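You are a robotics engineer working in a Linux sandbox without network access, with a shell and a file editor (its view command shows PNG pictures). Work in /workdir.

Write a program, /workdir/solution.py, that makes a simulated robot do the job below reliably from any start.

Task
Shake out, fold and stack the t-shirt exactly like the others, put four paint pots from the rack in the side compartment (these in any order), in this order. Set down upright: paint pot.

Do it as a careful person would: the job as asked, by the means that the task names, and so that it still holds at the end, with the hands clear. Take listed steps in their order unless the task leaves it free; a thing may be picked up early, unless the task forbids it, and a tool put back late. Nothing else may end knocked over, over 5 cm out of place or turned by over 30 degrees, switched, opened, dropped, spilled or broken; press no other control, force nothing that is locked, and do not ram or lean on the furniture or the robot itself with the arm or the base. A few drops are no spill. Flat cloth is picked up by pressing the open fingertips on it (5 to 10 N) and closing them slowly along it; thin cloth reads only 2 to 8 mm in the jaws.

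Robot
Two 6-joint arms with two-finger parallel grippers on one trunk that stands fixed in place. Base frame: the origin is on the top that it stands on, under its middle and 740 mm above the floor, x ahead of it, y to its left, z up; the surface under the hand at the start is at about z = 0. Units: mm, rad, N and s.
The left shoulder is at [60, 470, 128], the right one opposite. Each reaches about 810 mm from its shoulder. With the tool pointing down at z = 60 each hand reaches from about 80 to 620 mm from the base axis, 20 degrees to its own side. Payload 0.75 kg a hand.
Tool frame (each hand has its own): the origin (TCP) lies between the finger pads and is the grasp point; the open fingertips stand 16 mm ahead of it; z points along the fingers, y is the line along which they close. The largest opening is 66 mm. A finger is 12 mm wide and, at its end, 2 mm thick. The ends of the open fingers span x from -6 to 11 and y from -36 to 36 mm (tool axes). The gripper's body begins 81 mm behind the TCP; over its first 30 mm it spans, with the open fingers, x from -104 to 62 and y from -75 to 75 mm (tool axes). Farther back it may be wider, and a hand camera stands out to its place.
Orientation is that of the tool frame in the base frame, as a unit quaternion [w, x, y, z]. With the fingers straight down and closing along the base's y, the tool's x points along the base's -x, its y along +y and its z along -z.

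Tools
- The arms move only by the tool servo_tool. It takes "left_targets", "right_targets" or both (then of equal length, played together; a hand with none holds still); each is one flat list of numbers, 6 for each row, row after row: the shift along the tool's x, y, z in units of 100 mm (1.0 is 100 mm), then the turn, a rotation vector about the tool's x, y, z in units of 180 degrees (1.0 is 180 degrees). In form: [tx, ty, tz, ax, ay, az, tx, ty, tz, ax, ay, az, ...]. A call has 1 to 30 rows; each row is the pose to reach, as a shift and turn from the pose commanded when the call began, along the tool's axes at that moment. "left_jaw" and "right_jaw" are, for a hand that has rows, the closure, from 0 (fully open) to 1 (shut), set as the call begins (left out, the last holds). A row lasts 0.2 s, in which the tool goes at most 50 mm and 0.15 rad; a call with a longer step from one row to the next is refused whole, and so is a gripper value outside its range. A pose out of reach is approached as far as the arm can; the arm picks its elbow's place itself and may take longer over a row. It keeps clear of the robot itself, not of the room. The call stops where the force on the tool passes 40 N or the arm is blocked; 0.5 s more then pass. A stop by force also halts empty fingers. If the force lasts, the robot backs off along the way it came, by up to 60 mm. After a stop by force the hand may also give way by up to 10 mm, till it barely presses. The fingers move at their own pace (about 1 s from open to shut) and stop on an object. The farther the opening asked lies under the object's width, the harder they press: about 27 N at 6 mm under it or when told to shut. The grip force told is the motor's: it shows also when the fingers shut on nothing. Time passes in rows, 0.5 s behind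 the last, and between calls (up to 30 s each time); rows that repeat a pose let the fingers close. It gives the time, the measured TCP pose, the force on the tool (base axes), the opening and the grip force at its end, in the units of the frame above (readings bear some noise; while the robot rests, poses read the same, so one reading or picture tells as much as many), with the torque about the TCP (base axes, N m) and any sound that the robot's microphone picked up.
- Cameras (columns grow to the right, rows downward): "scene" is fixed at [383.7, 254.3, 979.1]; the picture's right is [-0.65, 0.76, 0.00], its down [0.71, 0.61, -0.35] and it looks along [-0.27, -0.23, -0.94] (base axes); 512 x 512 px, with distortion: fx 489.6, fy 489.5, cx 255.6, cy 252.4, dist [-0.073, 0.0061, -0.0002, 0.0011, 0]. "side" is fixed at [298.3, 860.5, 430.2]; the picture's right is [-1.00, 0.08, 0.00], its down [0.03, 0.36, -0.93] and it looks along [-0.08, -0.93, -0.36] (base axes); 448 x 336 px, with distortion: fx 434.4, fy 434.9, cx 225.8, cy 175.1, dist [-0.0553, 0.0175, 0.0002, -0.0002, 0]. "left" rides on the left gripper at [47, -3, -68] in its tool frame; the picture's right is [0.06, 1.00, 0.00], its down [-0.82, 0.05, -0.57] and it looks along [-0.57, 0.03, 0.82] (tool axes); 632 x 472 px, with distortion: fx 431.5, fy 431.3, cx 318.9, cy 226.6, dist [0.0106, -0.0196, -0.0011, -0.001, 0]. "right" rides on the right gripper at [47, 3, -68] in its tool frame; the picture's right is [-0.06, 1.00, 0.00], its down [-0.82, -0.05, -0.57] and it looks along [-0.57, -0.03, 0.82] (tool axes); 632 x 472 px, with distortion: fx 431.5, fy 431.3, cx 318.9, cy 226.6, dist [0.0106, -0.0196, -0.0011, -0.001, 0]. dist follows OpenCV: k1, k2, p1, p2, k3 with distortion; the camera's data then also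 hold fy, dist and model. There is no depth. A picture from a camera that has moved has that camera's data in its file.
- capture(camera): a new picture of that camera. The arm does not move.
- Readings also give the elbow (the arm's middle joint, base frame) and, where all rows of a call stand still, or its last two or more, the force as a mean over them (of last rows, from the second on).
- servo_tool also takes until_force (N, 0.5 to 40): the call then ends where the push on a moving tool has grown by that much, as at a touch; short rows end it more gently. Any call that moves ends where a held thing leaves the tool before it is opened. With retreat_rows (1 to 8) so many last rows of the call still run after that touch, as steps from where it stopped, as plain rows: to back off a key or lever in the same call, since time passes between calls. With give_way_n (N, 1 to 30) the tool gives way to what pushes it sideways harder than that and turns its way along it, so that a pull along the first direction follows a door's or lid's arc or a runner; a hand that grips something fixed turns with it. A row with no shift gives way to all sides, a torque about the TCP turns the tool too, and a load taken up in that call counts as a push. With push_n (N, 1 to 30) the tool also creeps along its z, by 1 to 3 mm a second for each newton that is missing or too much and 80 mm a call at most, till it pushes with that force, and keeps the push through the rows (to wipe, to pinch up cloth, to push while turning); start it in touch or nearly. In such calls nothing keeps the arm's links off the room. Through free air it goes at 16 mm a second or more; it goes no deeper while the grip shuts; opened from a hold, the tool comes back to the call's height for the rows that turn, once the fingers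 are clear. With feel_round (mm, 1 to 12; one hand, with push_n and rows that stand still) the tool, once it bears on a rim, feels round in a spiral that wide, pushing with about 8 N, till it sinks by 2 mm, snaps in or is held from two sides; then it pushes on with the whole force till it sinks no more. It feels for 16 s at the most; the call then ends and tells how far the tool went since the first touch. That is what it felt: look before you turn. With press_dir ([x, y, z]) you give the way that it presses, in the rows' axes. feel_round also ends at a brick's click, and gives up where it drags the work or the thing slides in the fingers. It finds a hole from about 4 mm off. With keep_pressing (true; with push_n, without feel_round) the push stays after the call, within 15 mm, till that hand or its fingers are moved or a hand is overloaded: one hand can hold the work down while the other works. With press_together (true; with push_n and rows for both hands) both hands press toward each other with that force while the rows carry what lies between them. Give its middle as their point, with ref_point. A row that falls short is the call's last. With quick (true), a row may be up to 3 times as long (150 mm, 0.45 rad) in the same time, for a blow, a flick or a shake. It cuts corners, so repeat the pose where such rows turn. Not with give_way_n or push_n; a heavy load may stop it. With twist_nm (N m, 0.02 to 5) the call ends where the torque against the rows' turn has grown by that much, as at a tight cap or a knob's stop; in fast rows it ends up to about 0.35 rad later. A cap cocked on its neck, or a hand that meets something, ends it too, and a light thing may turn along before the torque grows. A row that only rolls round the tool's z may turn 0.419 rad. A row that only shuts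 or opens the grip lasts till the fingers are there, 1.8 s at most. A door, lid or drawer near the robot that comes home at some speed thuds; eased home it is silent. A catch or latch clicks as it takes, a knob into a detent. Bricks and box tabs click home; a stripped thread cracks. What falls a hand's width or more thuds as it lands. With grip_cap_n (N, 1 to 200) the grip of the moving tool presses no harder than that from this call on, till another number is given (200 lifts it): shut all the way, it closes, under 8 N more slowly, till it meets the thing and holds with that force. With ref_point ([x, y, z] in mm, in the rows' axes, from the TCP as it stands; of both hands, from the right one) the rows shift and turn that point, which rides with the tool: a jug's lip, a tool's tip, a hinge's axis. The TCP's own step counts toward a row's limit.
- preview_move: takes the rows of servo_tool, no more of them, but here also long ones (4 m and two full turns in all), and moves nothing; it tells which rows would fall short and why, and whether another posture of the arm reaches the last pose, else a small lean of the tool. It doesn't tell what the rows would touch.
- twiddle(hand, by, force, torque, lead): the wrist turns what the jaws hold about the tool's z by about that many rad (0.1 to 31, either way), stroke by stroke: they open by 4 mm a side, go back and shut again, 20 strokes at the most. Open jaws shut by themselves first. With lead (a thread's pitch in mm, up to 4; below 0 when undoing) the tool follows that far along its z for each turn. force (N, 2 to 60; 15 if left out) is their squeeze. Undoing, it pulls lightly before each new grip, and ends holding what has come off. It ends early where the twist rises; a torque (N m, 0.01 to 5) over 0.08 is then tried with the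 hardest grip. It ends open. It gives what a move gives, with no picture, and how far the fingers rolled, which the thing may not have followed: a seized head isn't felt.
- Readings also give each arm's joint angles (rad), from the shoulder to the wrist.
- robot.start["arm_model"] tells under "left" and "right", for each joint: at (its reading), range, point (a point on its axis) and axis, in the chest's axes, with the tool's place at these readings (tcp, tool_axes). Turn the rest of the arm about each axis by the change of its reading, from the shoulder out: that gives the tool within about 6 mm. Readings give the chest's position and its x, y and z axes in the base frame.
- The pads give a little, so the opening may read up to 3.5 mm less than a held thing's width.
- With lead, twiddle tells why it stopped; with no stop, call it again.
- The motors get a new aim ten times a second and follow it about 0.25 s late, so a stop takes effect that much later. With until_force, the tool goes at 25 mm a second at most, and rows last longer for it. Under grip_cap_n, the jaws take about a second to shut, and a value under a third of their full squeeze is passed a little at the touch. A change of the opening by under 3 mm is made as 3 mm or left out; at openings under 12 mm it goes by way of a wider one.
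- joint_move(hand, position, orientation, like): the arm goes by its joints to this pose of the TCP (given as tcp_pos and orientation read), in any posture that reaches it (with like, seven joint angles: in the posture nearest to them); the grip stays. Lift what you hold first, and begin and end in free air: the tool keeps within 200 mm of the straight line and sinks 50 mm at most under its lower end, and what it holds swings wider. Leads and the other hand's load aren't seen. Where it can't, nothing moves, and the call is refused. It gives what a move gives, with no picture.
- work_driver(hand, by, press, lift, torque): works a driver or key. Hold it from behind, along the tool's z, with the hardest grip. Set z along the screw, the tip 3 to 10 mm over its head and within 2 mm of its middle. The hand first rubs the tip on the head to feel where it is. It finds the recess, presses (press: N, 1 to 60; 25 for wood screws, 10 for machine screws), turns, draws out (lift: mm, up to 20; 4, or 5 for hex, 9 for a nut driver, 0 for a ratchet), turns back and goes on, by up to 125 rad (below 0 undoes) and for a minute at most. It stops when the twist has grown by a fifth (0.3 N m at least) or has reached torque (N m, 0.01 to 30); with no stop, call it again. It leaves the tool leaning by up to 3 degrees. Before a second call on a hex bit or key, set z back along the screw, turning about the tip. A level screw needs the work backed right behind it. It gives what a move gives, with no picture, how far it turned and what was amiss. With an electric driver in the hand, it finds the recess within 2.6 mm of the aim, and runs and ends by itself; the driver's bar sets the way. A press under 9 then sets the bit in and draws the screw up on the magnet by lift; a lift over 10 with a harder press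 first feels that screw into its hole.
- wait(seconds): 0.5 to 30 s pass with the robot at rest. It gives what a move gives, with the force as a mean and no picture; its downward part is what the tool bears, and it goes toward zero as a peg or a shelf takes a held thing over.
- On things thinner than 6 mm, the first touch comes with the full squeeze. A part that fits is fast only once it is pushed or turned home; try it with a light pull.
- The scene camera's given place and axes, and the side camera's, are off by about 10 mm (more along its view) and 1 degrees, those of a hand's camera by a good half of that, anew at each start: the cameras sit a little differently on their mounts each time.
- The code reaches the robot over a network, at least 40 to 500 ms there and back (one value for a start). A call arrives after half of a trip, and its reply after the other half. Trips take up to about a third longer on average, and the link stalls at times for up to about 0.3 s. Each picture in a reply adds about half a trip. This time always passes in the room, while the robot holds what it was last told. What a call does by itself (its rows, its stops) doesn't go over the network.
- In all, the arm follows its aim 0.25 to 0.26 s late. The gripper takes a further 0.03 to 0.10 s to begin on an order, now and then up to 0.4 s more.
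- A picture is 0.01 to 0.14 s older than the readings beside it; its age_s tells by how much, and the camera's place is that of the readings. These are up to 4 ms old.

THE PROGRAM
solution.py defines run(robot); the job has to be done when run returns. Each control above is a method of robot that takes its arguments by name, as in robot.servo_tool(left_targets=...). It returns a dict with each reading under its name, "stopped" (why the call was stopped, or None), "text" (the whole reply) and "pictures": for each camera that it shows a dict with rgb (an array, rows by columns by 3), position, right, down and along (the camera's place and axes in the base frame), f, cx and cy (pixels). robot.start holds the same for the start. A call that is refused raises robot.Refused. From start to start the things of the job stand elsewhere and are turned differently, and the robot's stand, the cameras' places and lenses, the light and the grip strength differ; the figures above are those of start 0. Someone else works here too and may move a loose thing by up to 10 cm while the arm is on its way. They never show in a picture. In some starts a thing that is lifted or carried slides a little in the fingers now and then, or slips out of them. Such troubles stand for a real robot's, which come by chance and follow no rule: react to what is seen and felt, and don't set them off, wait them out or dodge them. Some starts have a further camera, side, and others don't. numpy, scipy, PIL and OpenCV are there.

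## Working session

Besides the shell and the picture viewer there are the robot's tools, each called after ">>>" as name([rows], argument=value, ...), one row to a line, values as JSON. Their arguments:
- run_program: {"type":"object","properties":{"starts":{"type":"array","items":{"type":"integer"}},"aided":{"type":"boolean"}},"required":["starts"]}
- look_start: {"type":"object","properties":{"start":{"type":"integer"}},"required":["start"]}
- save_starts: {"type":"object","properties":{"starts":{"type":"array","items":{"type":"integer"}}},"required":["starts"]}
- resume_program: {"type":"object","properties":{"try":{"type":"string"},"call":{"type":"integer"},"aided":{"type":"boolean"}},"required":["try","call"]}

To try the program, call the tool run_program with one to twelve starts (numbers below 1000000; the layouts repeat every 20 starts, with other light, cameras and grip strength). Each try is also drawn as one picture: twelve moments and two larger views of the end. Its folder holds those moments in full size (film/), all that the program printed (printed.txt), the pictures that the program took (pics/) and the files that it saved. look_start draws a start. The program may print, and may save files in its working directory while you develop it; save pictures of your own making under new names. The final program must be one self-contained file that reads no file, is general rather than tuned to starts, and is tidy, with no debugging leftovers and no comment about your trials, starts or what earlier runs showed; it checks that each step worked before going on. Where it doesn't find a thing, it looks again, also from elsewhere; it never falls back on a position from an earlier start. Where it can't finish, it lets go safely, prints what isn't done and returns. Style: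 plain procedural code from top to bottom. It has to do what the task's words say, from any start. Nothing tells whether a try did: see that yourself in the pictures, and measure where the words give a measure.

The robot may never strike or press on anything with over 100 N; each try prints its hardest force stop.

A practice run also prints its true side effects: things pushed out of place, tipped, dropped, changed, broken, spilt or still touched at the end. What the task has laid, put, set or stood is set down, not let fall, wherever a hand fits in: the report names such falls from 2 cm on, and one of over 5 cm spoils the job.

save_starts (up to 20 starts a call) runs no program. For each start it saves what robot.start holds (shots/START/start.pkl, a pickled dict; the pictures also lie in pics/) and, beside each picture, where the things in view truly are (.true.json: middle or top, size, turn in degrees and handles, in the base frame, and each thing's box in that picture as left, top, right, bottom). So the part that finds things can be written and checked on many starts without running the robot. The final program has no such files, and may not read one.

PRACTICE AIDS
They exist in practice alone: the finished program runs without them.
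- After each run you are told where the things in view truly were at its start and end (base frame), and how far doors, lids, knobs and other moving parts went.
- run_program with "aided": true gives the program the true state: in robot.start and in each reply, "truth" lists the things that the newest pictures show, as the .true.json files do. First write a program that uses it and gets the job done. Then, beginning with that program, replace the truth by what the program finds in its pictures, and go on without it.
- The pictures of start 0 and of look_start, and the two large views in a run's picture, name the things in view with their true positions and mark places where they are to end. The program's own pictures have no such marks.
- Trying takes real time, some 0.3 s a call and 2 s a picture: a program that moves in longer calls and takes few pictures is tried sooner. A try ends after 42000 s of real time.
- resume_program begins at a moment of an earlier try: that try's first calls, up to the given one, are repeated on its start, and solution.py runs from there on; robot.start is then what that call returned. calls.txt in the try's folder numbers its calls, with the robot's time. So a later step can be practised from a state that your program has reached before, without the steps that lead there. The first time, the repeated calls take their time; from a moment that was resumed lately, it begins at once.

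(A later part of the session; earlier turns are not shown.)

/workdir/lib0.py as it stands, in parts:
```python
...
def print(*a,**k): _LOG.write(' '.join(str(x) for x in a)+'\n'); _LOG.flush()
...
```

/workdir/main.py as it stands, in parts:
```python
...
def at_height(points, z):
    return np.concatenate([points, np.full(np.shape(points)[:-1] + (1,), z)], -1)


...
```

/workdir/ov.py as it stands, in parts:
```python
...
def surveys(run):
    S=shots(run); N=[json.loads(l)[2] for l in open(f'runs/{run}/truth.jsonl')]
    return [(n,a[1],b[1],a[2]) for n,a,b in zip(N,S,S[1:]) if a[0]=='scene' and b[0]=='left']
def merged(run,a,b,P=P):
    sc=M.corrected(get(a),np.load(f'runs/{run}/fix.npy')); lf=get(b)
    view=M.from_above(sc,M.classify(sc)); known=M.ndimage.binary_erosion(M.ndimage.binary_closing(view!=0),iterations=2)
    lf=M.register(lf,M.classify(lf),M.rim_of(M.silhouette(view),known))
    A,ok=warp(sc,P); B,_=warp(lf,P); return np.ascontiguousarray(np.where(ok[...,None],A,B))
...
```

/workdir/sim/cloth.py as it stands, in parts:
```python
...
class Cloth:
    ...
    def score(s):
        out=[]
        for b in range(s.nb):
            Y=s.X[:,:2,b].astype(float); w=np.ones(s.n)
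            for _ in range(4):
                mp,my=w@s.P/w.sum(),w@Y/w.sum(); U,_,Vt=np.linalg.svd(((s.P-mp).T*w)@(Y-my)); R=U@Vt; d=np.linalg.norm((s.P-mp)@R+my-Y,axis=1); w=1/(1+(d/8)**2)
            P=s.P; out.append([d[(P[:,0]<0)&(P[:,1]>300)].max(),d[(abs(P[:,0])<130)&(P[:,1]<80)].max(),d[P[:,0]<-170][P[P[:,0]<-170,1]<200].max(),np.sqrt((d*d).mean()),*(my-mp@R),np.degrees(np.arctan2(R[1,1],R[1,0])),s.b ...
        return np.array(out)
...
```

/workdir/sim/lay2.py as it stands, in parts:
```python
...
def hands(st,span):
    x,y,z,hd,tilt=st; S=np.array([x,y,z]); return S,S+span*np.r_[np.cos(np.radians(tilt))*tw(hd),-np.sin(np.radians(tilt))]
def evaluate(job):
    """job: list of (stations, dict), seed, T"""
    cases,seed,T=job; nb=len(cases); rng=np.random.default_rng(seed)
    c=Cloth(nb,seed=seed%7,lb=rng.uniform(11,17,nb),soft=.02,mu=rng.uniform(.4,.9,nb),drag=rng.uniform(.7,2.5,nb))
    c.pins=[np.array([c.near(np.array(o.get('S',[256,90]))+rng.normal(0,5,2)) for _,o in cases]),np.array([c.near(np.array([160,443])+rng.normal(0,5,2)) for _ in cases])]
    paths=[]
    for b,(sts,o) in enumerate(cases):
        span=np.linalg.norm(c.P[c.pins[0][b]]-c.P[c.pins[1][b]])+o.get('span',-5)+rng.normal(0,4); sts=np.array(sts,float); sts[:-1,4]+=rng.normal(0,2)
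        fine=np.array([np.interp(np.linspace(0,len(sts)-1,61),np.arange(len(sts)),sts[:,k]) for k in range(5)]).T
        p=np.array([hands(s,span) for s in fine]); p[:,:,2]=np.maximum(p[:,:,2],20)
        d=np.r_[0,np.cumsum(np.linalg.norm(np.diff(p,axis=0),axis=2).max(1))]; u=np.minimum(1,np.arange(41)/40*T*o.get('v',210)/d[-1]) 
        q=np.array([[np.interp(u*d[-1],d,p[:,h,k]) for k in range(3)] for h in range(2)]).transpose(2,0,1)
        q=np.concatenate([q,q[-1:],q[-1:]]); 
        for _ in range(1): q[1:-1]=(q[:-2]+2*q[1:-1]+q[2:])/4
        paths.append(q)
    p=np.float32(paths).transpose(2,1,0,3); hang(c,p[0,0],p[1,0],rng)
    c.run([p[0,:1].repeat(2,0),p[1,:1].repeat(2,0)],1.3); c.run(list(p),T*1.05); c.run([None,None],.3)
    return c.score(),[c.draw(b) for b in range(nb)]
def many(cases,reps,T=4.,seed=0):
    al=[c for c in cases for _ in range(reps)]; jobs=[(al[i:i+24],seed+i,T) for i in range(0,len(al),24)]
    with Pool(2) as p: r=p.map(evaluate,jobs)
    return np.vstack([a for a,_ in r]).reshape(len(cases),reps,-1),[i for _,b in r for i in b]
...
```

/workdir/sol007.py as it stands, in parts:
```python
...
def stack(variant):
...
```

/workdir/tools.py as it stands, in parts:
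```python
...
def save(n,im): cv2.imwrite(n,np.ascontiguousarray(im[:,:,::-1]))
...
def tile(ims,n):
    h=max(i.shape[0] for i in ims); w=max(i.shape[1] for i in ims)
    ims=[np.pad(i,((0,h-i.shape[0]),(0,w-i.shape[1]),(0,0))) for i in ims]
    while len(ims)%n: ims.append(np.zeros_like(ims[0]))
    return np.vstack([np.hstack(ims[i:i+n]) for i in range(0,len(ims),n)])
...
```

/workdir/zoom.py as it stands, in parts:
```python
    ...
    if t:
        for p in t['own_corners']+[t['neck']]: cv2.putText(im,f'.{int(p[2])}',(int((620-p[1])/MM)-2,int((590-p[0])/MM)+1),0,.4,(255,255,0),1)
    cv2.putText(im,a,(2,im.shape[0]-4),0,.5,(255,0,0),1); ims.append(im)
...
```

```bash
cd /workdir && cat runs/013_start6/log.txt | grep -v press | cut -c1-190; ls runs/013_start6/pics | grep png | tr '\n' ' '
```

```text
#1[636s] joint t=97.6  | l [402 660 341] e=[2 0 1] F=[-9 -4 -9] w=65.6 | r [ 282 -432  277] e=[0 0 0] F=[-5  0 -6] w=65.9
#2[11s] joint t=98.6  | l [402 660 341] e=[2 0 1] F=[-8 -5 -7] w=65.6 | r [ 282 -432  278] e=[ 2 -2 -2] F=[ 3  0 -1] w=65.9
#3 cap scene TRUE [[515, 450, 2], [181, 527, 8], [-20, 241, 8], [485, 62, 6]] [199, 55, 2] 0.96 23.0
BOX [ 360.8 -152.5   -0.9] pile [ 366.  -199.6    1.9] wall 18.47
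#4 cap scene TRUE [[515, 450, 2], [181, 527, 8], [-20, 241, 8], [485, 62, 6]] [199, 55, 2] 0.96 23.0
#5 cap left TRUE [[515, 450, 2], [181, 527, 8], [-20, 241, 8], [485, 62, 6]] [199, 55, 2] 0.96 23.0
   fits {'flat': 0.96, 'by the sleeves': 0.72, 'by sleeve +1': 0.64, 'by sleeve -1': 0.64}
ROUND flat 0.96 [211.2  64.1  73. ]
#6[42s] servo t=105.8  | l [492 443  51] e=[-1  3 10] F=[1 0 3] w=37.8 | r [472  70  52] e=[ 0 -3  8] F=[-12 -15   0] w=38.1
#7 cap scene TRUE [[515, 450, 2], [181, 527, 8], [-20, 241, 8], [485, 62, 6]] [199, 55, 2] 0.96 23.0
   changed 0.0
#8[9s] servo t=107.4  | l [494 440  18] e=[ 0  2 11] F=[0 1 7] w=37.4 | r [474  74  21] e=[ 2 -3 12] F=[-11 -17   3] w=38.1
#9[9s] servo t=108.4  | l [495 440  18] e=[ 1  2 13] F=[ 0  1 11] w=37.1 | r [476  75  20] e=[ 3 -1 16] F=[5 5 5] w=37.8
#10[85s] servo t=114.2  | l [496 439  18] e=[ 2  2 13] F=[-3  0  9] w=6.7 | r [470  80  19] e=[-2  4 15] F=[4 8 5] w=2.6
   side hold [476.   78.2] [493.4 442.7] 87 362 slopes (0,) tilt 11 width 38
#11[39s] servo t=117.8  | l [368 458 533] e=[ 5  1 -2] F=[ 2 -1  3] w=1.9 | r [309 120 527] e=[ 9 15 -8] F=[ 6 10  4] w=2.6
#12[20s] servo t=120.3  | l [364 460 538] e=[2 2 3] F=[ -4   0 -13] w=1.9 | r [310 109 542] e=[10  4  7] F=[ -6 -16 -13] w=2.6
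#13[23s] servo t=122.7  | l [675 303 519] e=[ 6 -2  4] F=[-9  2 -5] w=1.9 | r [492  -1 525] e=[ 2  4 10] F=[-1  0  1] w=2.2
#14[45s] servo t=128.3  | l [217 559  39] e=[-1  0  3] F=[0 0 3] w=1.9 | r [ 53 239  46] e=[ 3 -4 10] F=[ 0 -3  2] w=2.2
#15 cap left TRUE [[229, 557, 14], [528, 457, 4], [476, 132, 1], [35, 256, 18]] [234, 110, 2] 0.85 50.0
#16 cap right TRUE [[229, 557, 14], [528, 457, 4], [476, 132, 1], [35, 256, 18]] [234, 110, 2] 0.85 50.0
#17[8s] servo t=130.4  | l [216 558  38] e=[-2 -1  2] F=[0 0 0] w=41.9 | r [ 53 238  42] e=[ 3 -5  6] F=[  0 -11   1] w=42.2
#18 cap left TRUE [[236, 559, 12], [528, 456, 3], [476, 132, 1], [43, 255, 8]] [234, 109, 2] 0.86 33.0
#19 cap right TRUE [[236, 559, 12], [528, 456, 3], [476, 132, 1], [43, 256, 8]] [234, 109, 2] 0.86 33.0
#20[10s] servo t=132.8  | l [219 559 174] e=[-4 -3 -6] F=[ 0  0 -3] w=41.9 | r [ 53 219 160] e=[  2  -1 -13] F=[0 9 0] w=42.2
#21[29s] servo t=136.8  | l [400 658 342] e=[ 0 -2  2] F=[-11  -5  -9] w=65.9 | r [ 279 -430  276] e=[-1  0 -4] F=[-2  0 -6] w=65.9
#22 cap scene TRUE [[236, 559, 12], [528, 456, 3], [476, 132, 1], [43, 255, 8]] [234, 109, 2] 0.86 33.0
#23 cap left TRUE [[236, 559, 12], [528, 456, 3], [476, 132, 1], [43, 255, 8]] [234, 109, 2] 0.86 33.0
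   fits {'flat': 0.9, 'by the sleeves': 0.78, 'by sleeve +1': 0.68, 'by sleeve -1': 0.68}
ROUND flat 0.9 [224.8  91.   70.3]
059_left.png 062_scene.png 063_scene.png 064_left.png 067_scene.png 078_left.png 079_right.png 081_left.png 082_right.png 086_scene.png 087_left.png 
```

```bash
cd /workdir && cat > mk.py <<'E'
"""python mk.py RUNDIR W spec... ; spec = picture number prefix, or zN = close-up of the survey at call N"""
import sys,glob,cv2,numpy as np; from tools import tile,save; import ov,main as M; from data import tee
run=sys.argv[1]; ims=[]; H=int(__import__('os').environ.get('H',340))
for a in sys.argv[3:]:
    if a[0]=='z':
        MM=630/H; X,Y=np.meshgrid(np.arange(590,-40,-MM),np.arange(640,0,-MM),indexing='ij'); P=M.at_height(np.stack([X,Y],-1),4.)
        x=[v for v in ov.surveys(run) if v[0]==int(a[1:])][0]; im=np.uint8(np.clip(ov.merged(run,x[1],x[2],P)*1.35,0,255)); t=tee(x[3])
        for p in (t['own_corners']+[t['neck']] if t else []): cv2.putText(im,f'.{int(p[2])}',(int((640-p[1])/MM)-2,int((590-p[0])/MM)+1),0,.4,(255,255,0),1)
    else:
        f=glob.glob(f'runs/{run}/pics/{int(a):03d}_*.png')[0]; im=cv2.imread(f)[:,:,::-1]
        if 'scene' in f and __import__('os').environ.get('PILE'): im=im[180:440,0:300]
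        im=cv2.resize(im,(im.shape[1]*H//im.shape[0],H),interpolation=cv2.INTER_AREA if im.shape[0]>H else cv2.INTER_CUBIC)
    im=np.ascontiguousarray(im); cv2.putText(im,a,(2,12),0,.45,(255,0,0),1); ims.append(im)
save('v/a.png',tile(ims,int(sys.argv[2])))
E
H=400 python mk.py 013_start6 3 78 79 z4 81 82 z22
```

```text
(no output)
```

View /workdir/v/a.png

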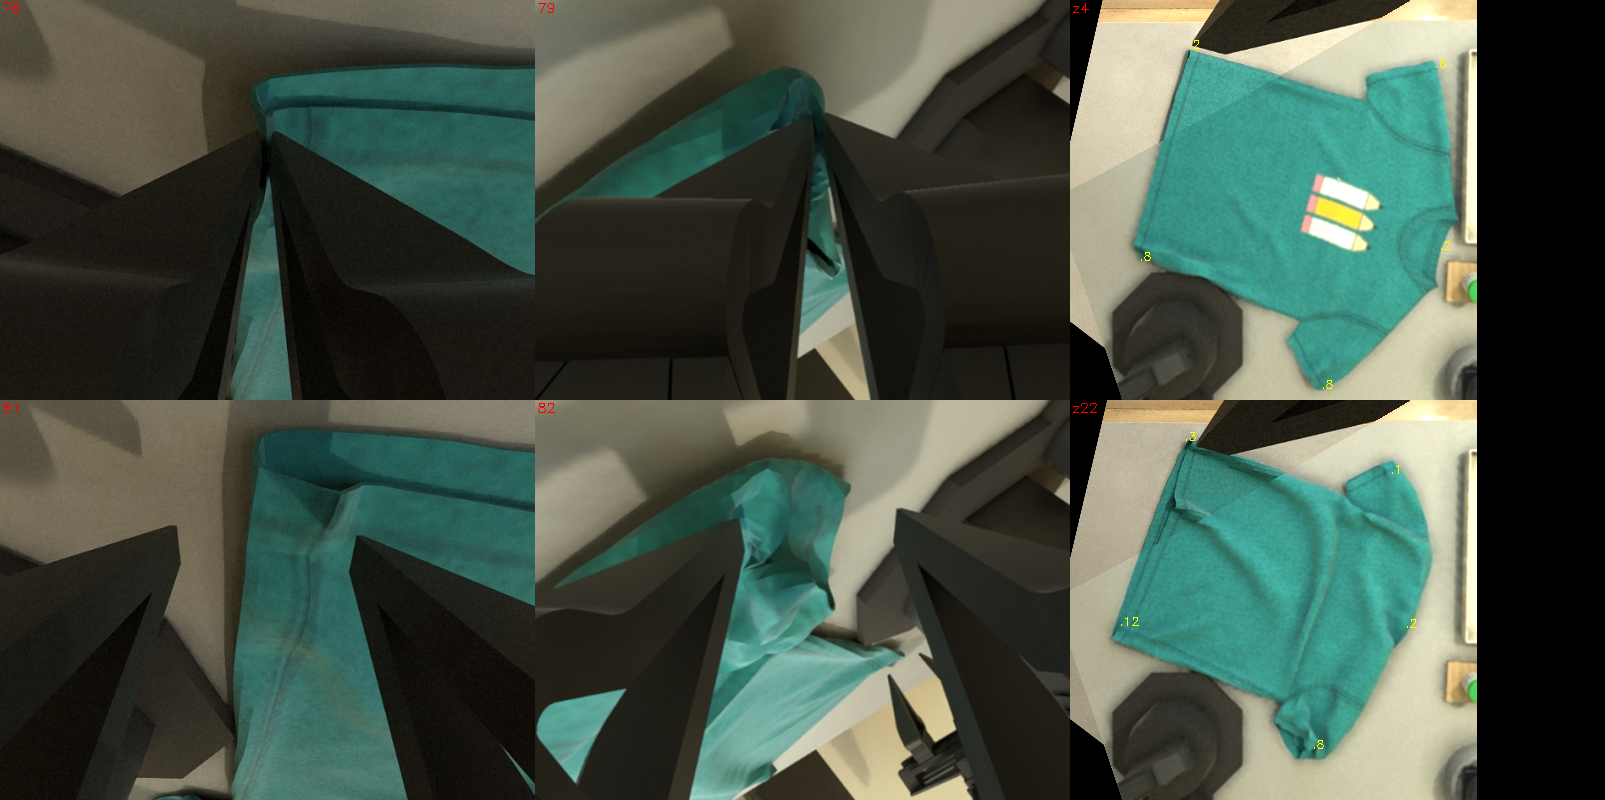

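```bash
cd /workdir/sim && sed -i 's/lb=rng.uniform(11,17,nb)/lb=rng.uniform(*eval(os.environ.get("LB","11,17")),nb),c=float(os.environ.get("C",22000))/; s/np.array(\[160,443\])+rng.normal(0,5,2)) for _ in cases/np.array(o.get("H",[160,443]))+rng.normal(0,5,2)) for _,o in cases/' lay2.py && cat > ev2.py <<'E'
from opt import *
def path(t): return [(490,0,500,60,0),(400,125,395,58,t-1),(215,192,250,66,t+1),(50,248,22,62,0)]
cases=[];names=[]
for S in ([235,95],[200,60],[150,45]):
  for sp in (-15,0,15,30):
    for t in (0,6,11):
        cases.append((path(t),{'span':sp,'S':S})); names.append((S,sp,t))
sc,ims=many(cases,8,T=4.)
for n,s in zip(names,sc): print(n,'bad',(s[:,:3]>[20,20,35]).sum(0),np.median(s,0)[:7])
save('../v/a.png',tile(ims[:96:3],8))
E
time LB=7,11 C=14000 python ev2.py
```

```text
([235, 95], -15, 0) bad [7 8 4] [ 86.3  85.6  31.4  21.7 281.2 100.4  77.8]
([235, 95], -15, 6) bad [2 8 1] [ 12.8 110.2  14.   20.9 259.7  83.5  74.1]
([235, 95], -15, 11) bad [1 8 4] [ 16.3  88.4  28.1  17.6 257.2  79.4  74.5]
([235, 95], 0, 0) bad [5 8 3] [ 36.7  77.4  21.   19.5 265.9 103.3  76. ]
([235, 95], 0, 6) bad [1 6 0] [  6.1  64.6  10.   16.  269.   96.3  76. ]
([235, 95], 0, 11) bad [0 6 1] [ 11.5  78.4  27.8  16.8 258.6  88.2  74.1]
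([235, 95], 15, 0) bad [3 5 3] [  9.7  44.2  28.5  17.1 274.  116.   76.7]
([235, 95], 15, 6) bad [0 8 2] [  4.4  48.8  28.3  17.  271.3 108.6  76.2]
([235, 95], 15, 11) bad [2 5 3] [ 10.3  37.2  27.6  12.2 251.3 101.1  74. ]
([235, 95], 30, 0) bad [3 8 2] [  7.9  65.2  31.9  18.6 270.8 130.5  76.5]
([235, 95], 30, 6) bad [1 8 1] [  5.1  39.7  27.9  14.6 264.6 114.5  73.1]
([235, 95], 30, 11) bad [1 7 0] [ 10.   59.3  21.7  16.9 248.  108.   72.5]
([200, 60], -15, 0) bad [5 3 0] [ 24.1  17.3  16.8  14.1 248.5 133.2  72.8]
([200, 60], -15, 6) bad [0 6 0] [  9.8  40.9  15.3  12.7 242.2 115.4  70.7]
([200, 60], -15, 11) bad [2 2 0] [ 16.5  12.8  10.8  11.4 232.4 110.4  68.8]
([200, 60], 0, 0) bad [3 4 0] [ 10.   50.5  17.   16.2 243.  137.5  73.2]
([200, 60], 0, 6) bad [1 6 1] [  6.3  39.2  12.9  14.  231.8 121.1  70.4]
([200, 60], 0, 11) bad [0 1 0] [ 10.6  10.7   9.6  10.5 229.4 118.   68.4]
([200, 60], 15, 0) bad [3 4 0] [  9.6  18.9  18.2  12.1 241.5 143.6  72.5]
([200, 60], 15, 6) bad [0 7 1] [  4.4  51.9   9.2  12.6 227.1 126.9  69.3]
([200, 60], 15, 11) bad [2 1 0] [  9.4   8.4   7.9  11.  224.2 125.9  68.6]
([200, 60], 30, 0) bad [1 1 0] [  8.7  10.2  10.   10.9 246.9 155.6  74. ]
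([200, 60], 30, 6) bad [1 5 0] [  8.7  39.7  12.3  14.  222.6 138.1  68.5]
([200, 60], 30, 11) bad [3 5 0] [  8.   41.6   5.5  14.3 206.3 128.9  65.7]
([150, 45], -15, 0) bad [0 6 2] [  2.9  58.   27.7  26.8 179.3 151.6  66.1]
([150, 45], -15, 6) bad [1 8 5] [  9.2  84.4  40.3  27.3 174.4 133.5  61.3]
([150, 45], -15, 11) bad [0 8 5] [ 13.1 114.6  45.3  28.6 167.7 117.1  61. ]
([150, 45], 0, 0) bad [0 4 1] [  4.   33.9  19.7  24.5 176.6 152.1  65.7]
([150, 45], 0, 6) bad [1 8 2] [  6.4  56.2  27.8  25.  169.2 144.5  60.5]
([150, 45], 0, 11) bad [1 8 4] [ 10.2  83.7  36.4  25.5 160.  135.4  59.7]
([150, 45], 15, 0) bad [0 4 4] [  5.9  25.5  32.2  23.9 177.2 157.8  65.3]
([150, 45], 15, 6) bad [1 6 2] [  6.8  31.2  19.4  23.2 168.1 144.3  61.6]
([150, 45], 15, 11) bad [2 7 5] [  5.9  88.6  47.6  26.6 161.8 141.   58.6]
([150, 45], 30, 0) bad [0 4 3] [  7.1  28.9  30.6  26.8 172.3 171.3  66.6]
([150, 45], 30, 6) bad [0 6 5] [  5.9  41.7  38.2  22.8 163.  157.5  60.8]
([150, 45], 30, 11) bad [1 7 4] [  6.8  67.6  37.4  24.6 159.3 154.7  60.4]
real	1m0.891s
user	1m44.269s
sys	0m15.941s
```

```bash
cd /workdir/sim && python - <<'E'
s=open('cloth.py').read()
s=s.replace("w=np.ones(s.n)\n","core=1.*((s.P[:,0]<90)|(s.P[:,1]>200)); w=core\n").replace("w=1/(1+(d/8)**2)","w=core/(1+(d/8)**2)").replace("d[(abs(P[:,0])<130)&(P[:,1]<80)].max()","d[(P[:,0]<70)&(P[:,0]>-130)&(P[:,1]<80)].max()").replace("np.sqrt((d*d).mean())","np.sqrt(core@(d*d)/core.sum())")
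open('cloth.py','w').write(s)
E
cat > ev2.py <<'E'
from opt import *
def path(t,S):
    hd=75-np.degrees(np.arctan2(S[0]-160,443-S[1])); e=np.array([245,97])-S[0]*tw(-15)+S[1]*tw(75); k=(S[0]+269)/504; d=hd-63; t=t-d
    f=lambda x,y: np.array([520,100])+(np.array([x,y])-[520,100])*k+[0,S[1]-95]+(e-np.array([520,100])-(np.array([50,248])-[520,100])*k-[0,S[1]-95])*(490-x)/440
    return [(*f(490,0)+[0,40*(1-k)*5],500*k,60+d,0),(*f(400,125),395*k,58+d,t-1),(*f(215,192),250*k,66+d,t+1),(*e,22,hd,0)]
cases=[];names=[]
for S in ([250,88],[225,72],[200,60],[170,48],[130,32]):
  for sp in (0,15):
    for t in (5,11):
        cases.append((path(t,S),{'span':sp,'S':S})); names.append((S,sp,t))
sc,ims=many(cases,12,T=4.)
for n,s in zip(names,sc): print(n,'bad',(s[:,:3]>[20,20,35]).sum(0),np.median(s,0))
save('../v/a.png',tile([ims[48*k+j] for k in range(5) for j in (0,1,12,13,24,25,36,37)],8))
E
time LB=7,11 C=16000 python ev2.py
```

```text
([250, 88], 0, 5) bad [3 9 3] [  8.1  30.7  29.    9.9 254.6  98.7  76.    7. ]
([250, 88], 0, 11) bad [1 7 2] [  9.8  69.3  25.9  10.7 249.7  90.1  74.8  19.2]
([250, 88], 15, 5) bad [ 1 10  0] [  3.1  31.6  10.1   9.7 247.3 100.1  74.4   5.2]
([250, 88], 15, 11) bad [2 4 2] [  6.8   6.3  25.5   4.2 254.2 102.7  75.    2.9]
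([225, 72], 0, 5) bad [4 7 2] [  7.1  31.1  12.    8.7 250.7  96.3  74.9  25.4]
([225, 72], 0, 11) bad [1 4 3] [  9.4   9.1  27.4   4.9 241.3  92.6  74.1  23.7]
([225, 72], 15, 5) bad [1 4 1] [  3.3   8.6   8.5   4.9 254.1 109.9  74.9  12.5]
([225, 72], 15, 11) bad [1 1 0] [  7.2   5.8  13.4   4.1 242.5 100.8  73.7  20.2]
([200, 60], 0, 5) bad [7 2 3] [ 25.1   8.8  24.3   4.7 264.1 105.3  77.   26.4]
([200, 60], 0, 11) bad [0 1 4] [ 10.4   7.4  21.4   5.7 257.1  96.9  75.6  23.1]
([200, 60], 15, 5) bad [4 4 1] [  4.6   6.7   7.7   5.8 257.7 110.8  77.   12.4]
([200, 60], 15, 11) bad [0 1 1] [  6.6   6.7  24.7   4.4 248.8 101.9  75.2  16.8]
([170, 48], 0, 5) bad [9 1 8] [ 36.8   9.8  38.4   7.2 253.9 101.2  76.3  38.5]
([170, 48], 0, 11) bad [0 1 6] [ 10.4   6.9  31.2   5.2 247.5  96.4  74.6  34.2]
([170, 48], 15, 5) bad [8 1 6] [ 36.8   6.7  33.7   7.7 258.3 109.8  78.4  24.8]
([170, 48], 15, 11) bad [3 2 2] [  8.3   7.    3.6   5.1 242.8  96.   72.6  32.8]
([130, 32], 0, 5) bad [12  0  6] [ 66.    5.8  35.8  13.4 251.8 102.6  80.7  39.4]
([130, 32], 0, 11) bad [6 0 7] [ 16.6   8.7  36.2   6.  247.4  83.7  74.4  42. ]
([130, 32], 15, 5) bad [8 1 5] [ 49.9   9.5  15.2  13.8 252.9 108.8  81.3  36.3]
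([130, 32], 15, 11) bad [4 0 4] [ 14.    8.3  15.6   6.7 248.4 103.9  75.7  33.4]
real	1m0.617s
user	1m27.790s
sys	0m15.019s
```

View /workdir/v/a.png

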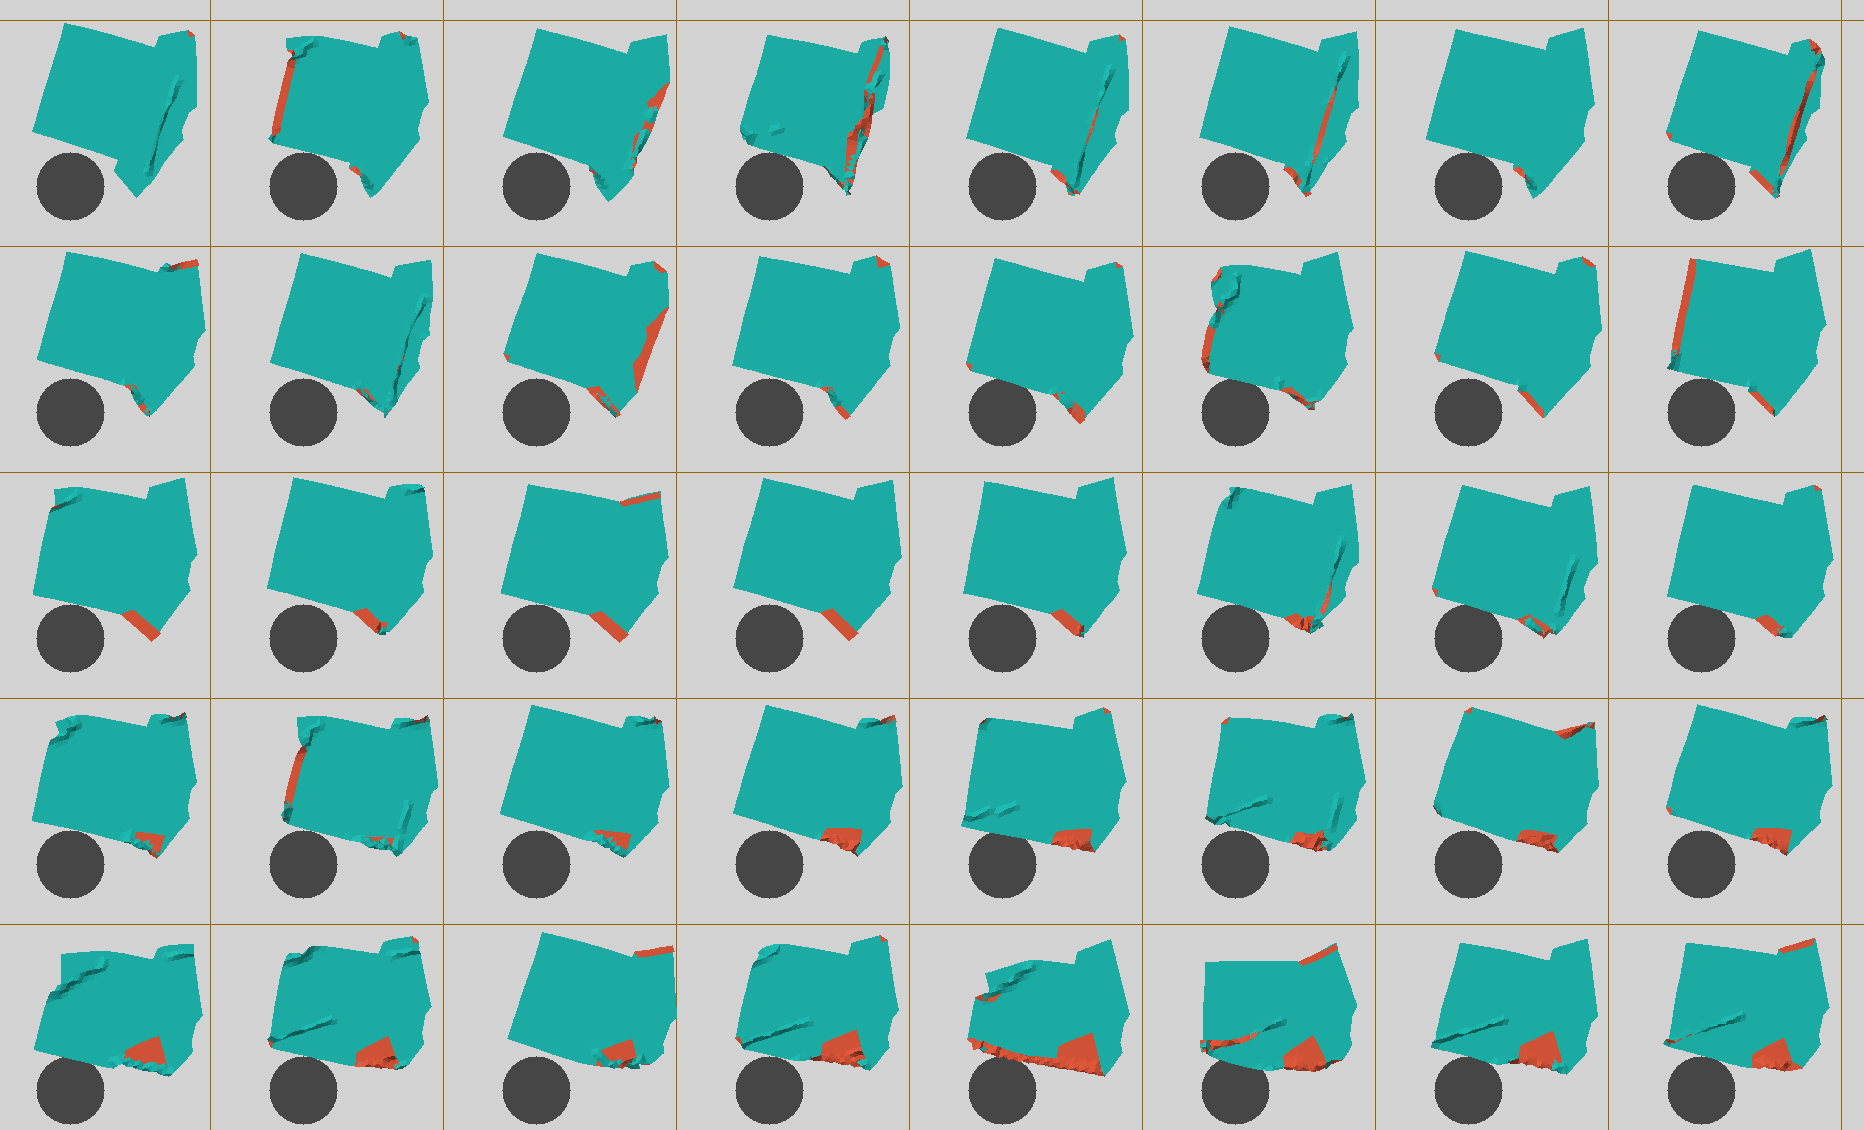

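```bash
cd /workdir/sim && cat > opt2.py <<'E'
from opt import *
m=np.array([470,40,465,66,0, 385,135,370,64,4, 215,190,235,71,6, 72,228,69, 12.]); sd=np.array([25,25,20,8,3, 30,20,35,7,3, 30,20,35,6,3, 8,8,2, 6.])
def case(p): return [p[0:5],p[5:10],p[10:15],(*p[15:17],22,p[17],0)],{'span':p[18],'S':[198,60],'H':[157,443]}
def limits(p):
    bad=0
    for st in case(p)[0]:
        S,H=hands(st,385); bad+=max(0,np.linalg.norm(S+[0,0,21]-[60,-470,128])-765)+max(0,np.linalg.norm(S[:2]-[60,-470])-725)+max(0,170-np.linalg.norm(H[:2]-[60,470]))+max(0,np.linalg.norm(H+[0,0,21]-[60,470,128])-765)
    return bad+4*max(0,p[18]-16)
def cost(s): return np.minimum(s[...,0],50)+np.minimum(s[...,1],50)+.4*np.minimum(s[...,2],70)+3*np.minimum(s[...,3],15)+.25*abs(s[...,4]-245)+.4*abs(s[...,5]-118)+1.5*abs(s[...,6]-76)+s[...,7]
if __name__=='__main__':
    rng=np.random.default_rng(1); C=np.diag(sd**2)
    for g in range(24):
        P=rng.multivariate_normal(m,C,400); L=np.array([limits(p) for p in P]); P=P[np.argsort(L,kind='stable')[:96]]
        sc,ims=many([case(p) for p in P],1,T=3.7,seed=1000*g); J=cost(sc[:,0])+np.array([limits(p) for p in P]); o=np.argsort(J)[:36]; w=np.log(36.5)-np.log(np.arange(1,37)); w/=w.sum()
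        d=P[o]-m; m=m+w@d; C=.8*C+.17*(d.T*w)@d+.03*np.diag(sd**2)*.5
        if g%3==2: print(g,round(np.mean(J),1),'bad',(sc[:,0,:3]>[20,20,35]).mean(0)*100,'box',round((sc[:,0,7]>5).mean()*100),m,flush=True)
    sc,ims=many([case(m)],48,T=3.7); s=sc[0]; print((s[:,:3]>[20,20,35]).sum(0),np.median(s,0)); save('../v/a.png',tile(ims[:24],8))
E
time LB=7,13 C=16000 python opt2.py
```

```text
2 85.0 bad [22.9 22.9 49. ] box 24 [475.8  31.8 462.8  64.1  -2.4 390.6 136.1 318.9  61.4   3.3 195.9 192.4 208.4  66.    5.4  68.9 228.   69.3   8.6]
5 71.4 bad [22.9 14.6 36.5] box 18 [485.9  24.6 453.3  61.9  -3.8 384.7 138.  310.8  63.2   3.7 206.3 193.3 178.4  68.6   4.6  64.8 232.2  69.2   7.2]
8 67.6 bad [20.8 13.5 35.4] box 33 [506.1  26.8 441.1  63.2  -3.6 400.2 138.7 305.7  62.6   3.  224.1 178.8 180.1  68.7   4.5  63.1 230.4  68.9   9.8]
11 62.5 bad [29.2  8.3 31.2] box 24 [502.1  23.9 441.4  65.2  -4.6 393.7 138.4 302.3  62.3   2.8 221.5 186.6 169.5  66.9   4.1  65.4 228.1  69.    8.6]
14 59.0 bad [19.8 12.5 33.3] box 21 [506.1  22.6 448.4  65.8  -4.4 400.4 134.7 303.2  63.5   2.9 224.7 187.4 172.8  64.9   6.1  63.  225.5  69.    8.5]
17 57.5 bad [12.5 15.6 25. ] box 19 [498.6  20.7 451.3  64.8  -3.4 409.6 127.1 307.4  65.5   3.3 218.4 194.  171.5  63.4   7.2  62.6 225.5  68.7   9. ]
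20 63.8 bad [26.  18.8 25. ] box 26 [500.2  15.5 451.4  68.1  -4.2 405.8 128.  310.3  65.2   2.9 233.3 195.  165.6  63.    8.1  64.4 224.6  68.4   9.7]
23 60.5 bad [17.7 15.6 28.1] box 25 [505.8  11.3 458.7  68.1  -3.2 417.  131.7 298.   62.7   2.3 232.4 189.1 156.7  65.6   8.   63.1 227.1  68.1  10.3]
[ 4  8 13] [  4.1   5.5   5.1   3.5 240.8 120.2  74.3   0. ]
real	6m53.736s
user	13m26.087s
sys	0m9.895s
```

```bash
cd /workdir && ls && wc -l parts/*.py && cat parts/a_head.py parts/e_motion.py
```

```text
__pycache__
build.py
data.py
dbg.py
dry.py
lib.py
lib0.py
lib1.py
log.txt
main.py
mk.py
o_a.py
o_dry.py
o_pots.py
o_prev.py
ov.py
parts
pics
runs
shots
show.py
sim
sol007.py
solution.py
start0
t1.py
t10.py
t11.py
t12.py
t13.py
t14.py
t2.py
t3.py
t4.py
t5.py
t6.py
t7.py
t8.py
t9.py
t_arm.py
t_cal.py
tools.py
v
vis.py
zoom.py
   62 parts/a_head.py
   93 parts/b_cam.py
  145 parts/c_shirt.py
  116 parts/d_box.py
  168 parts/e_motion.py
  169 parts/f_cloth.py
  143 parts/g_spread.py
   77 parts/h_fold.py
  112 parts/i_pots.py
   37 parts/z_run.py
 1122 total
"""Shake out, fold and stack the t-shirt, then put the four paint pots in the side compartment.

Lengths are in mm in the base frame, headings in degrees from +x toward +y.
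"""
import cv2
import numpy as np
from scipy import ndimage
from scipy.optimize import least_squares
from scipy.spatial.transform import Rotation
import sys; sys.path.insert(0, '/workdir'); import dbg; from dbg import log  # DBG

HANDS = ("left", "right")
SHOULDER = {"left": np.array([60.0, 470, 128]), "right": np.array([60.0, -470, 128])}
TABLE_EDGE = 560

state = {"reading": {}, "command": {}, "goal": {}}


class Setback(Exception):
    """A step did not go as planned."""


# ---------------------------------------------------------------- plane geometry

def unit(vector):
    return vector / max(np.linalg.norm(vector), 1e-9)


def heading(vector):
    return np.degrees(np.arctan2(vector[1], vector[0]))


def toward(angle):
    return np.array([np.cos(np.radians(angle)), np.sin(np.radians(angle))])


def wrap(angle, period=360):
    return (angle + period / 2) % period - period / 2


def azimuth(hand, point):
    return heading(np.asarray(point)[:2] - SHOULDER[hand][:2])


def radius(hand, point):
    return np.linalg.norm(np.asarray(point)[:2] - SHOULDER[hand][:2])


def axes(angle):
    """Rows: the direction across a heading (to its right) and the direction along it."""
    return np.array([toward(angle - 90), toward(angle)])


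def placed(frame, points):
    """Base-frame places of (across, along) points of a frame (x, y, heading)."""
    return frame[:2] + np.asarray(points, float) @ axes(frame[2])


def local(frame, points):
    return (points - frame[:2]) @ axes(frame[2]).T


# ---------------------------------------------------------------- moving the arms
# A hand's goal is (x, y, z, yaw, lean). It points down, unless it has to tilt to reach.

PARK = {"left": (400, 660, 340, -106, 0), "right": (280, -430, 280, 20, 0)}
TILTS = np.arange(0, 130, 0.5)


def call(name, **arguments):
    robot = state["robot"]
    try:
        reply = getattr(robot, name)(**arguments)
    except robot.Refused as refusal:
        for hand in HANDS:
            adopt_reading(hand)
        raise Setback(f"{name} was refused: {refusal}")
    state["reading"].update(reply)
    dbg.called(state, name, arguments, reply)  # DBG
    return reply


def look(camera):
    picture = call("capture", camera=camera)["pictures"][camera]
    return corrected(picture, state["scene_fix"]) if camera == "scene" else picture


def tcp(hand):
    return np.array(state["reading"][hand + "_tcp_pos"], float)


def tool_axes(hand):
    return Rotation.from_quat(np.roll(state["reading"][hand + "_orientation"], -1)).as_matrix()


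def force(hand):
    return np.array(state["reading"][hand + "_contact_force"], float)


def opening(hand):
    return state["reading"][hand + "_gripper_width"]


def holds_cloth(hand):
    return 0.8 < opening(hand) < 22


def adopt_reading(hand):
    """Makes the measured pose the commanded one, as the robot itself does after a stop."""
    turn = tool_axes(hand)
    axis = np.cross(turn[:, 2], [0, 0, -1.0])
    upright = Rotation.from_rotvec(unit(axis) * np.arctan2(np.linalg.norm(axis), -turn[2, 2])).as_matrix() @ turn
    outward = azimuth(hand, tcp(hand))
    state["command"][hand] = (tcp(hand), turn)
    state["goal"][hand] = np.r_[tcp(hand), outward + wrap(heading(-upright[:, 0]) - outward), 0]


def tipped(tilts, angle):
    return Rotation.from_rotvec(np.radians(np.reshape(tilts, (-1, 1))) * np.r_[toward(angle - 90), 0]).as_matrix()


def pose(hand, goal):
    """The pose to command for a goal: raised by the arm's sag, with the least tilt that the arm needs."""
    place = goal[:3] + [0, 0, 21 * min(1, (radius(hand, goal) / 620) ** 2)]
    down = Rotation.from_euler("z", goal[3], degrees=True).as_matrix() @ np.diag([-1.0, 1, -1])
    inward = np.interp(radius(hand, goal), [150, 215], [17, 0])
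    turns = tipped(TILTS - inward, azimuth(hand, goal)) @ tipped(goal[4], goal[3])[0] @ down
    wrist = place - 200 * turns[:, :, 2] - SHOULDER[hand]
    stretch, level = np.linalg.norm(wrist, axis=1), np.linalg.norm(wrist[:, :2], axis=1) + 1e-6
    rise = np.arctan2(wrist[:, 2], level) - np.arccos(np.clip(stretch / 606, 0, 1))
    forearm = np.c_[wrist[:, :2] * (np.cos(rise) / level)[:, None], np.sin(rise)]
    bend = np.degrees(np.arccos(np.clip((forearm * turns[:, :, 2]).sum(1), -1, 1)))
    excess = np.maximum(stretch - 590, bend - 118)
    if excess.min() > 10: log('  !! out of reach', hand, np.round(goal), round(excess.min()))  # DBG
    return place, turns[np.argmax(excess <= max(0, excess.min() + 1))]


def play(paths, jaws=None, **options):
    """Sends lists of poses as rows; jaws are openings in mm."""
    for first in range(0, len(next(iter(paths.values()))), 30):
        arguments = dict(options)
        for hand, path in paths.items():
            origin, basis = state["command"][hand]
            rows = [np.r_[basis.T @ (place - origin) / 100, Rotation.from_matrix(basis.T @ turn).as_rotvec() / np.pi]
                    for place, turn in path[first:first + 30]]
            arguments[hand + "_targets"] = np.ravel(rows).tolist()
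            state["command"][hand] = path[first:first + 30][-1]
            if jaws and hand in jaws:
                arguments[hand + "_jaw"] = 1 - jaws[hand] / 66
        reply = call("servo_tool", **arguments)
        if reply["stopped"] or "out of reach" in reply["text"]:
            for hand in paths:
                adopt_reading(hand)
            raise Setback(reply["stopped"] or "a pose was out of reach")


def between(first, second, share):
    swing = Rotation.from_matrix(first[1].T @ second[1]).as_rotvec()
    return first[0] + (second[0] - first[0]) * share, first[1] @ Rotation.from_rotvec(swing * share).as_matrix()


def paced(paths, step):
    """The paths resampled together, so that no row shifts by more than step or turns too far."""
    cost = 1e-9
    for path in paths.values():
        places, turns = np.array([p for p, _ in path]), Rotation.from_matrix([t for _, t in path])
        cost = np.maximum(cost, np.linalg.norm(np.diff(places, axis=0), axis=1) / step)
        cost = np.maximum(cost, (turns[:-1].inv() * turns[1:]).magnitude() / 0.14)
    total = np.r_[0, np.cumsum(cost)]
    marks = np.interp(np.linspace(0, total[-1], int(np.ceil(total[-1])) + 1)[1:], total, np.arange(len(total)))
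    indices = np.minimum(marks.astype(int), len(total) - 2)
    return {hand: [between(path[i], path[i + 1], mark - i) for mark, i in zip(marks, indices)]
            for hand, path in paths.items()}


def go(ways, jaws=None, step=48):
    """Moves the hands through equally many goals each; a yaw or lean that is left out stays."""
    paths = {}
    for hand, way in ways.items():
        paths[hand] = [state["command"][hand]]
        for point in way:
            start = state["goal"][hand]
            end = np.r_[point, start[len(point):]]
            place, turn = pose(hand, start)
            shift = paths[hand][-1][0] - place
            swing = Rotation.from_matrix(turn.T @ paths[hand][-1][1]).as_rotvec()
            for share in np.linspace(0, 1, 13)[1:]:
                place, turn = pose(hand, start + (end - start) * share)
                paths[hand].append((place + shift * (1 - share), turn @ Rotation.from_rotvec(swing * (1 - share)).as_matrix()))
            state["goal"][hand] = end
    play(paced(paths, step), jaws)


def grip(jaws, **options):
    play({hand: [state["command"][hand]] for hand in jaws}, jaws, **options)


def jump(hand, goal):
    """Goes by the joints, which also clears any offset that a stop has left in the command."""
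    goal = state["goal"][hand] = np.array(goal, float)
    place, turn = state["command"][hand] = pose(hand, goal)
    like = list(state["reading"][hand + "_joint angles"])
    like[4], like[6] = 0.0, float(np.radians(goal[3] - azimuth(hand, goal)))
    orientation = np.roll(Rotation.from_matrix(turn).as_quat(), 1)
    if call("joint_move", hand=hand, position=place.tolist(), orientation=orientation.tolist(), like=like)["stopped"]:
        adopt_reading(hand)
        raise Setback(f"the {hand} arm was stopped")


def park():
    if any(np.abs(state["goal"][hand] - PARK[hand]).max() > 1 or opening(hand) < 60 for hand in HANDS):
        go({hand: [PARK[hand]] for hand in HANDS}, jaws=dict.fromkeys(HANDS, 66))


def press(places):
    """From just above these TCP places, lowers each hand till it bears on what is below."""
    rest = {hand: min(force(hand)[2], 4) for hand in places}
    give = {hand: 0.15 + 3 * (radius(hand, place) / 1000) ** 2 for hand, place in places.items()}
    ways = {hand: [place - (tcp(hand) - state["goal"][hand][:3]) - [0, 0, 4 * give[hand] - 1]]
            for hand, place in places.items()}
    for _ in range(6):
        go(ways, step=20)
        push = {hand: force(hand)[2] - rest[hand] for hand in places}
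        log('   press', *[(h, np.round(tcp(h) - places[h], 1).tolist(), round(push[h], 1)) for h in places])  # DBG
        ways = {hand: [state["goal"][hand][:3] - [0, 0, np.clip((7 - push[hand]) * give[hand], 2, 10)]]
                for hand in places if push[hand] < 4}
        if not ways:
            break
```

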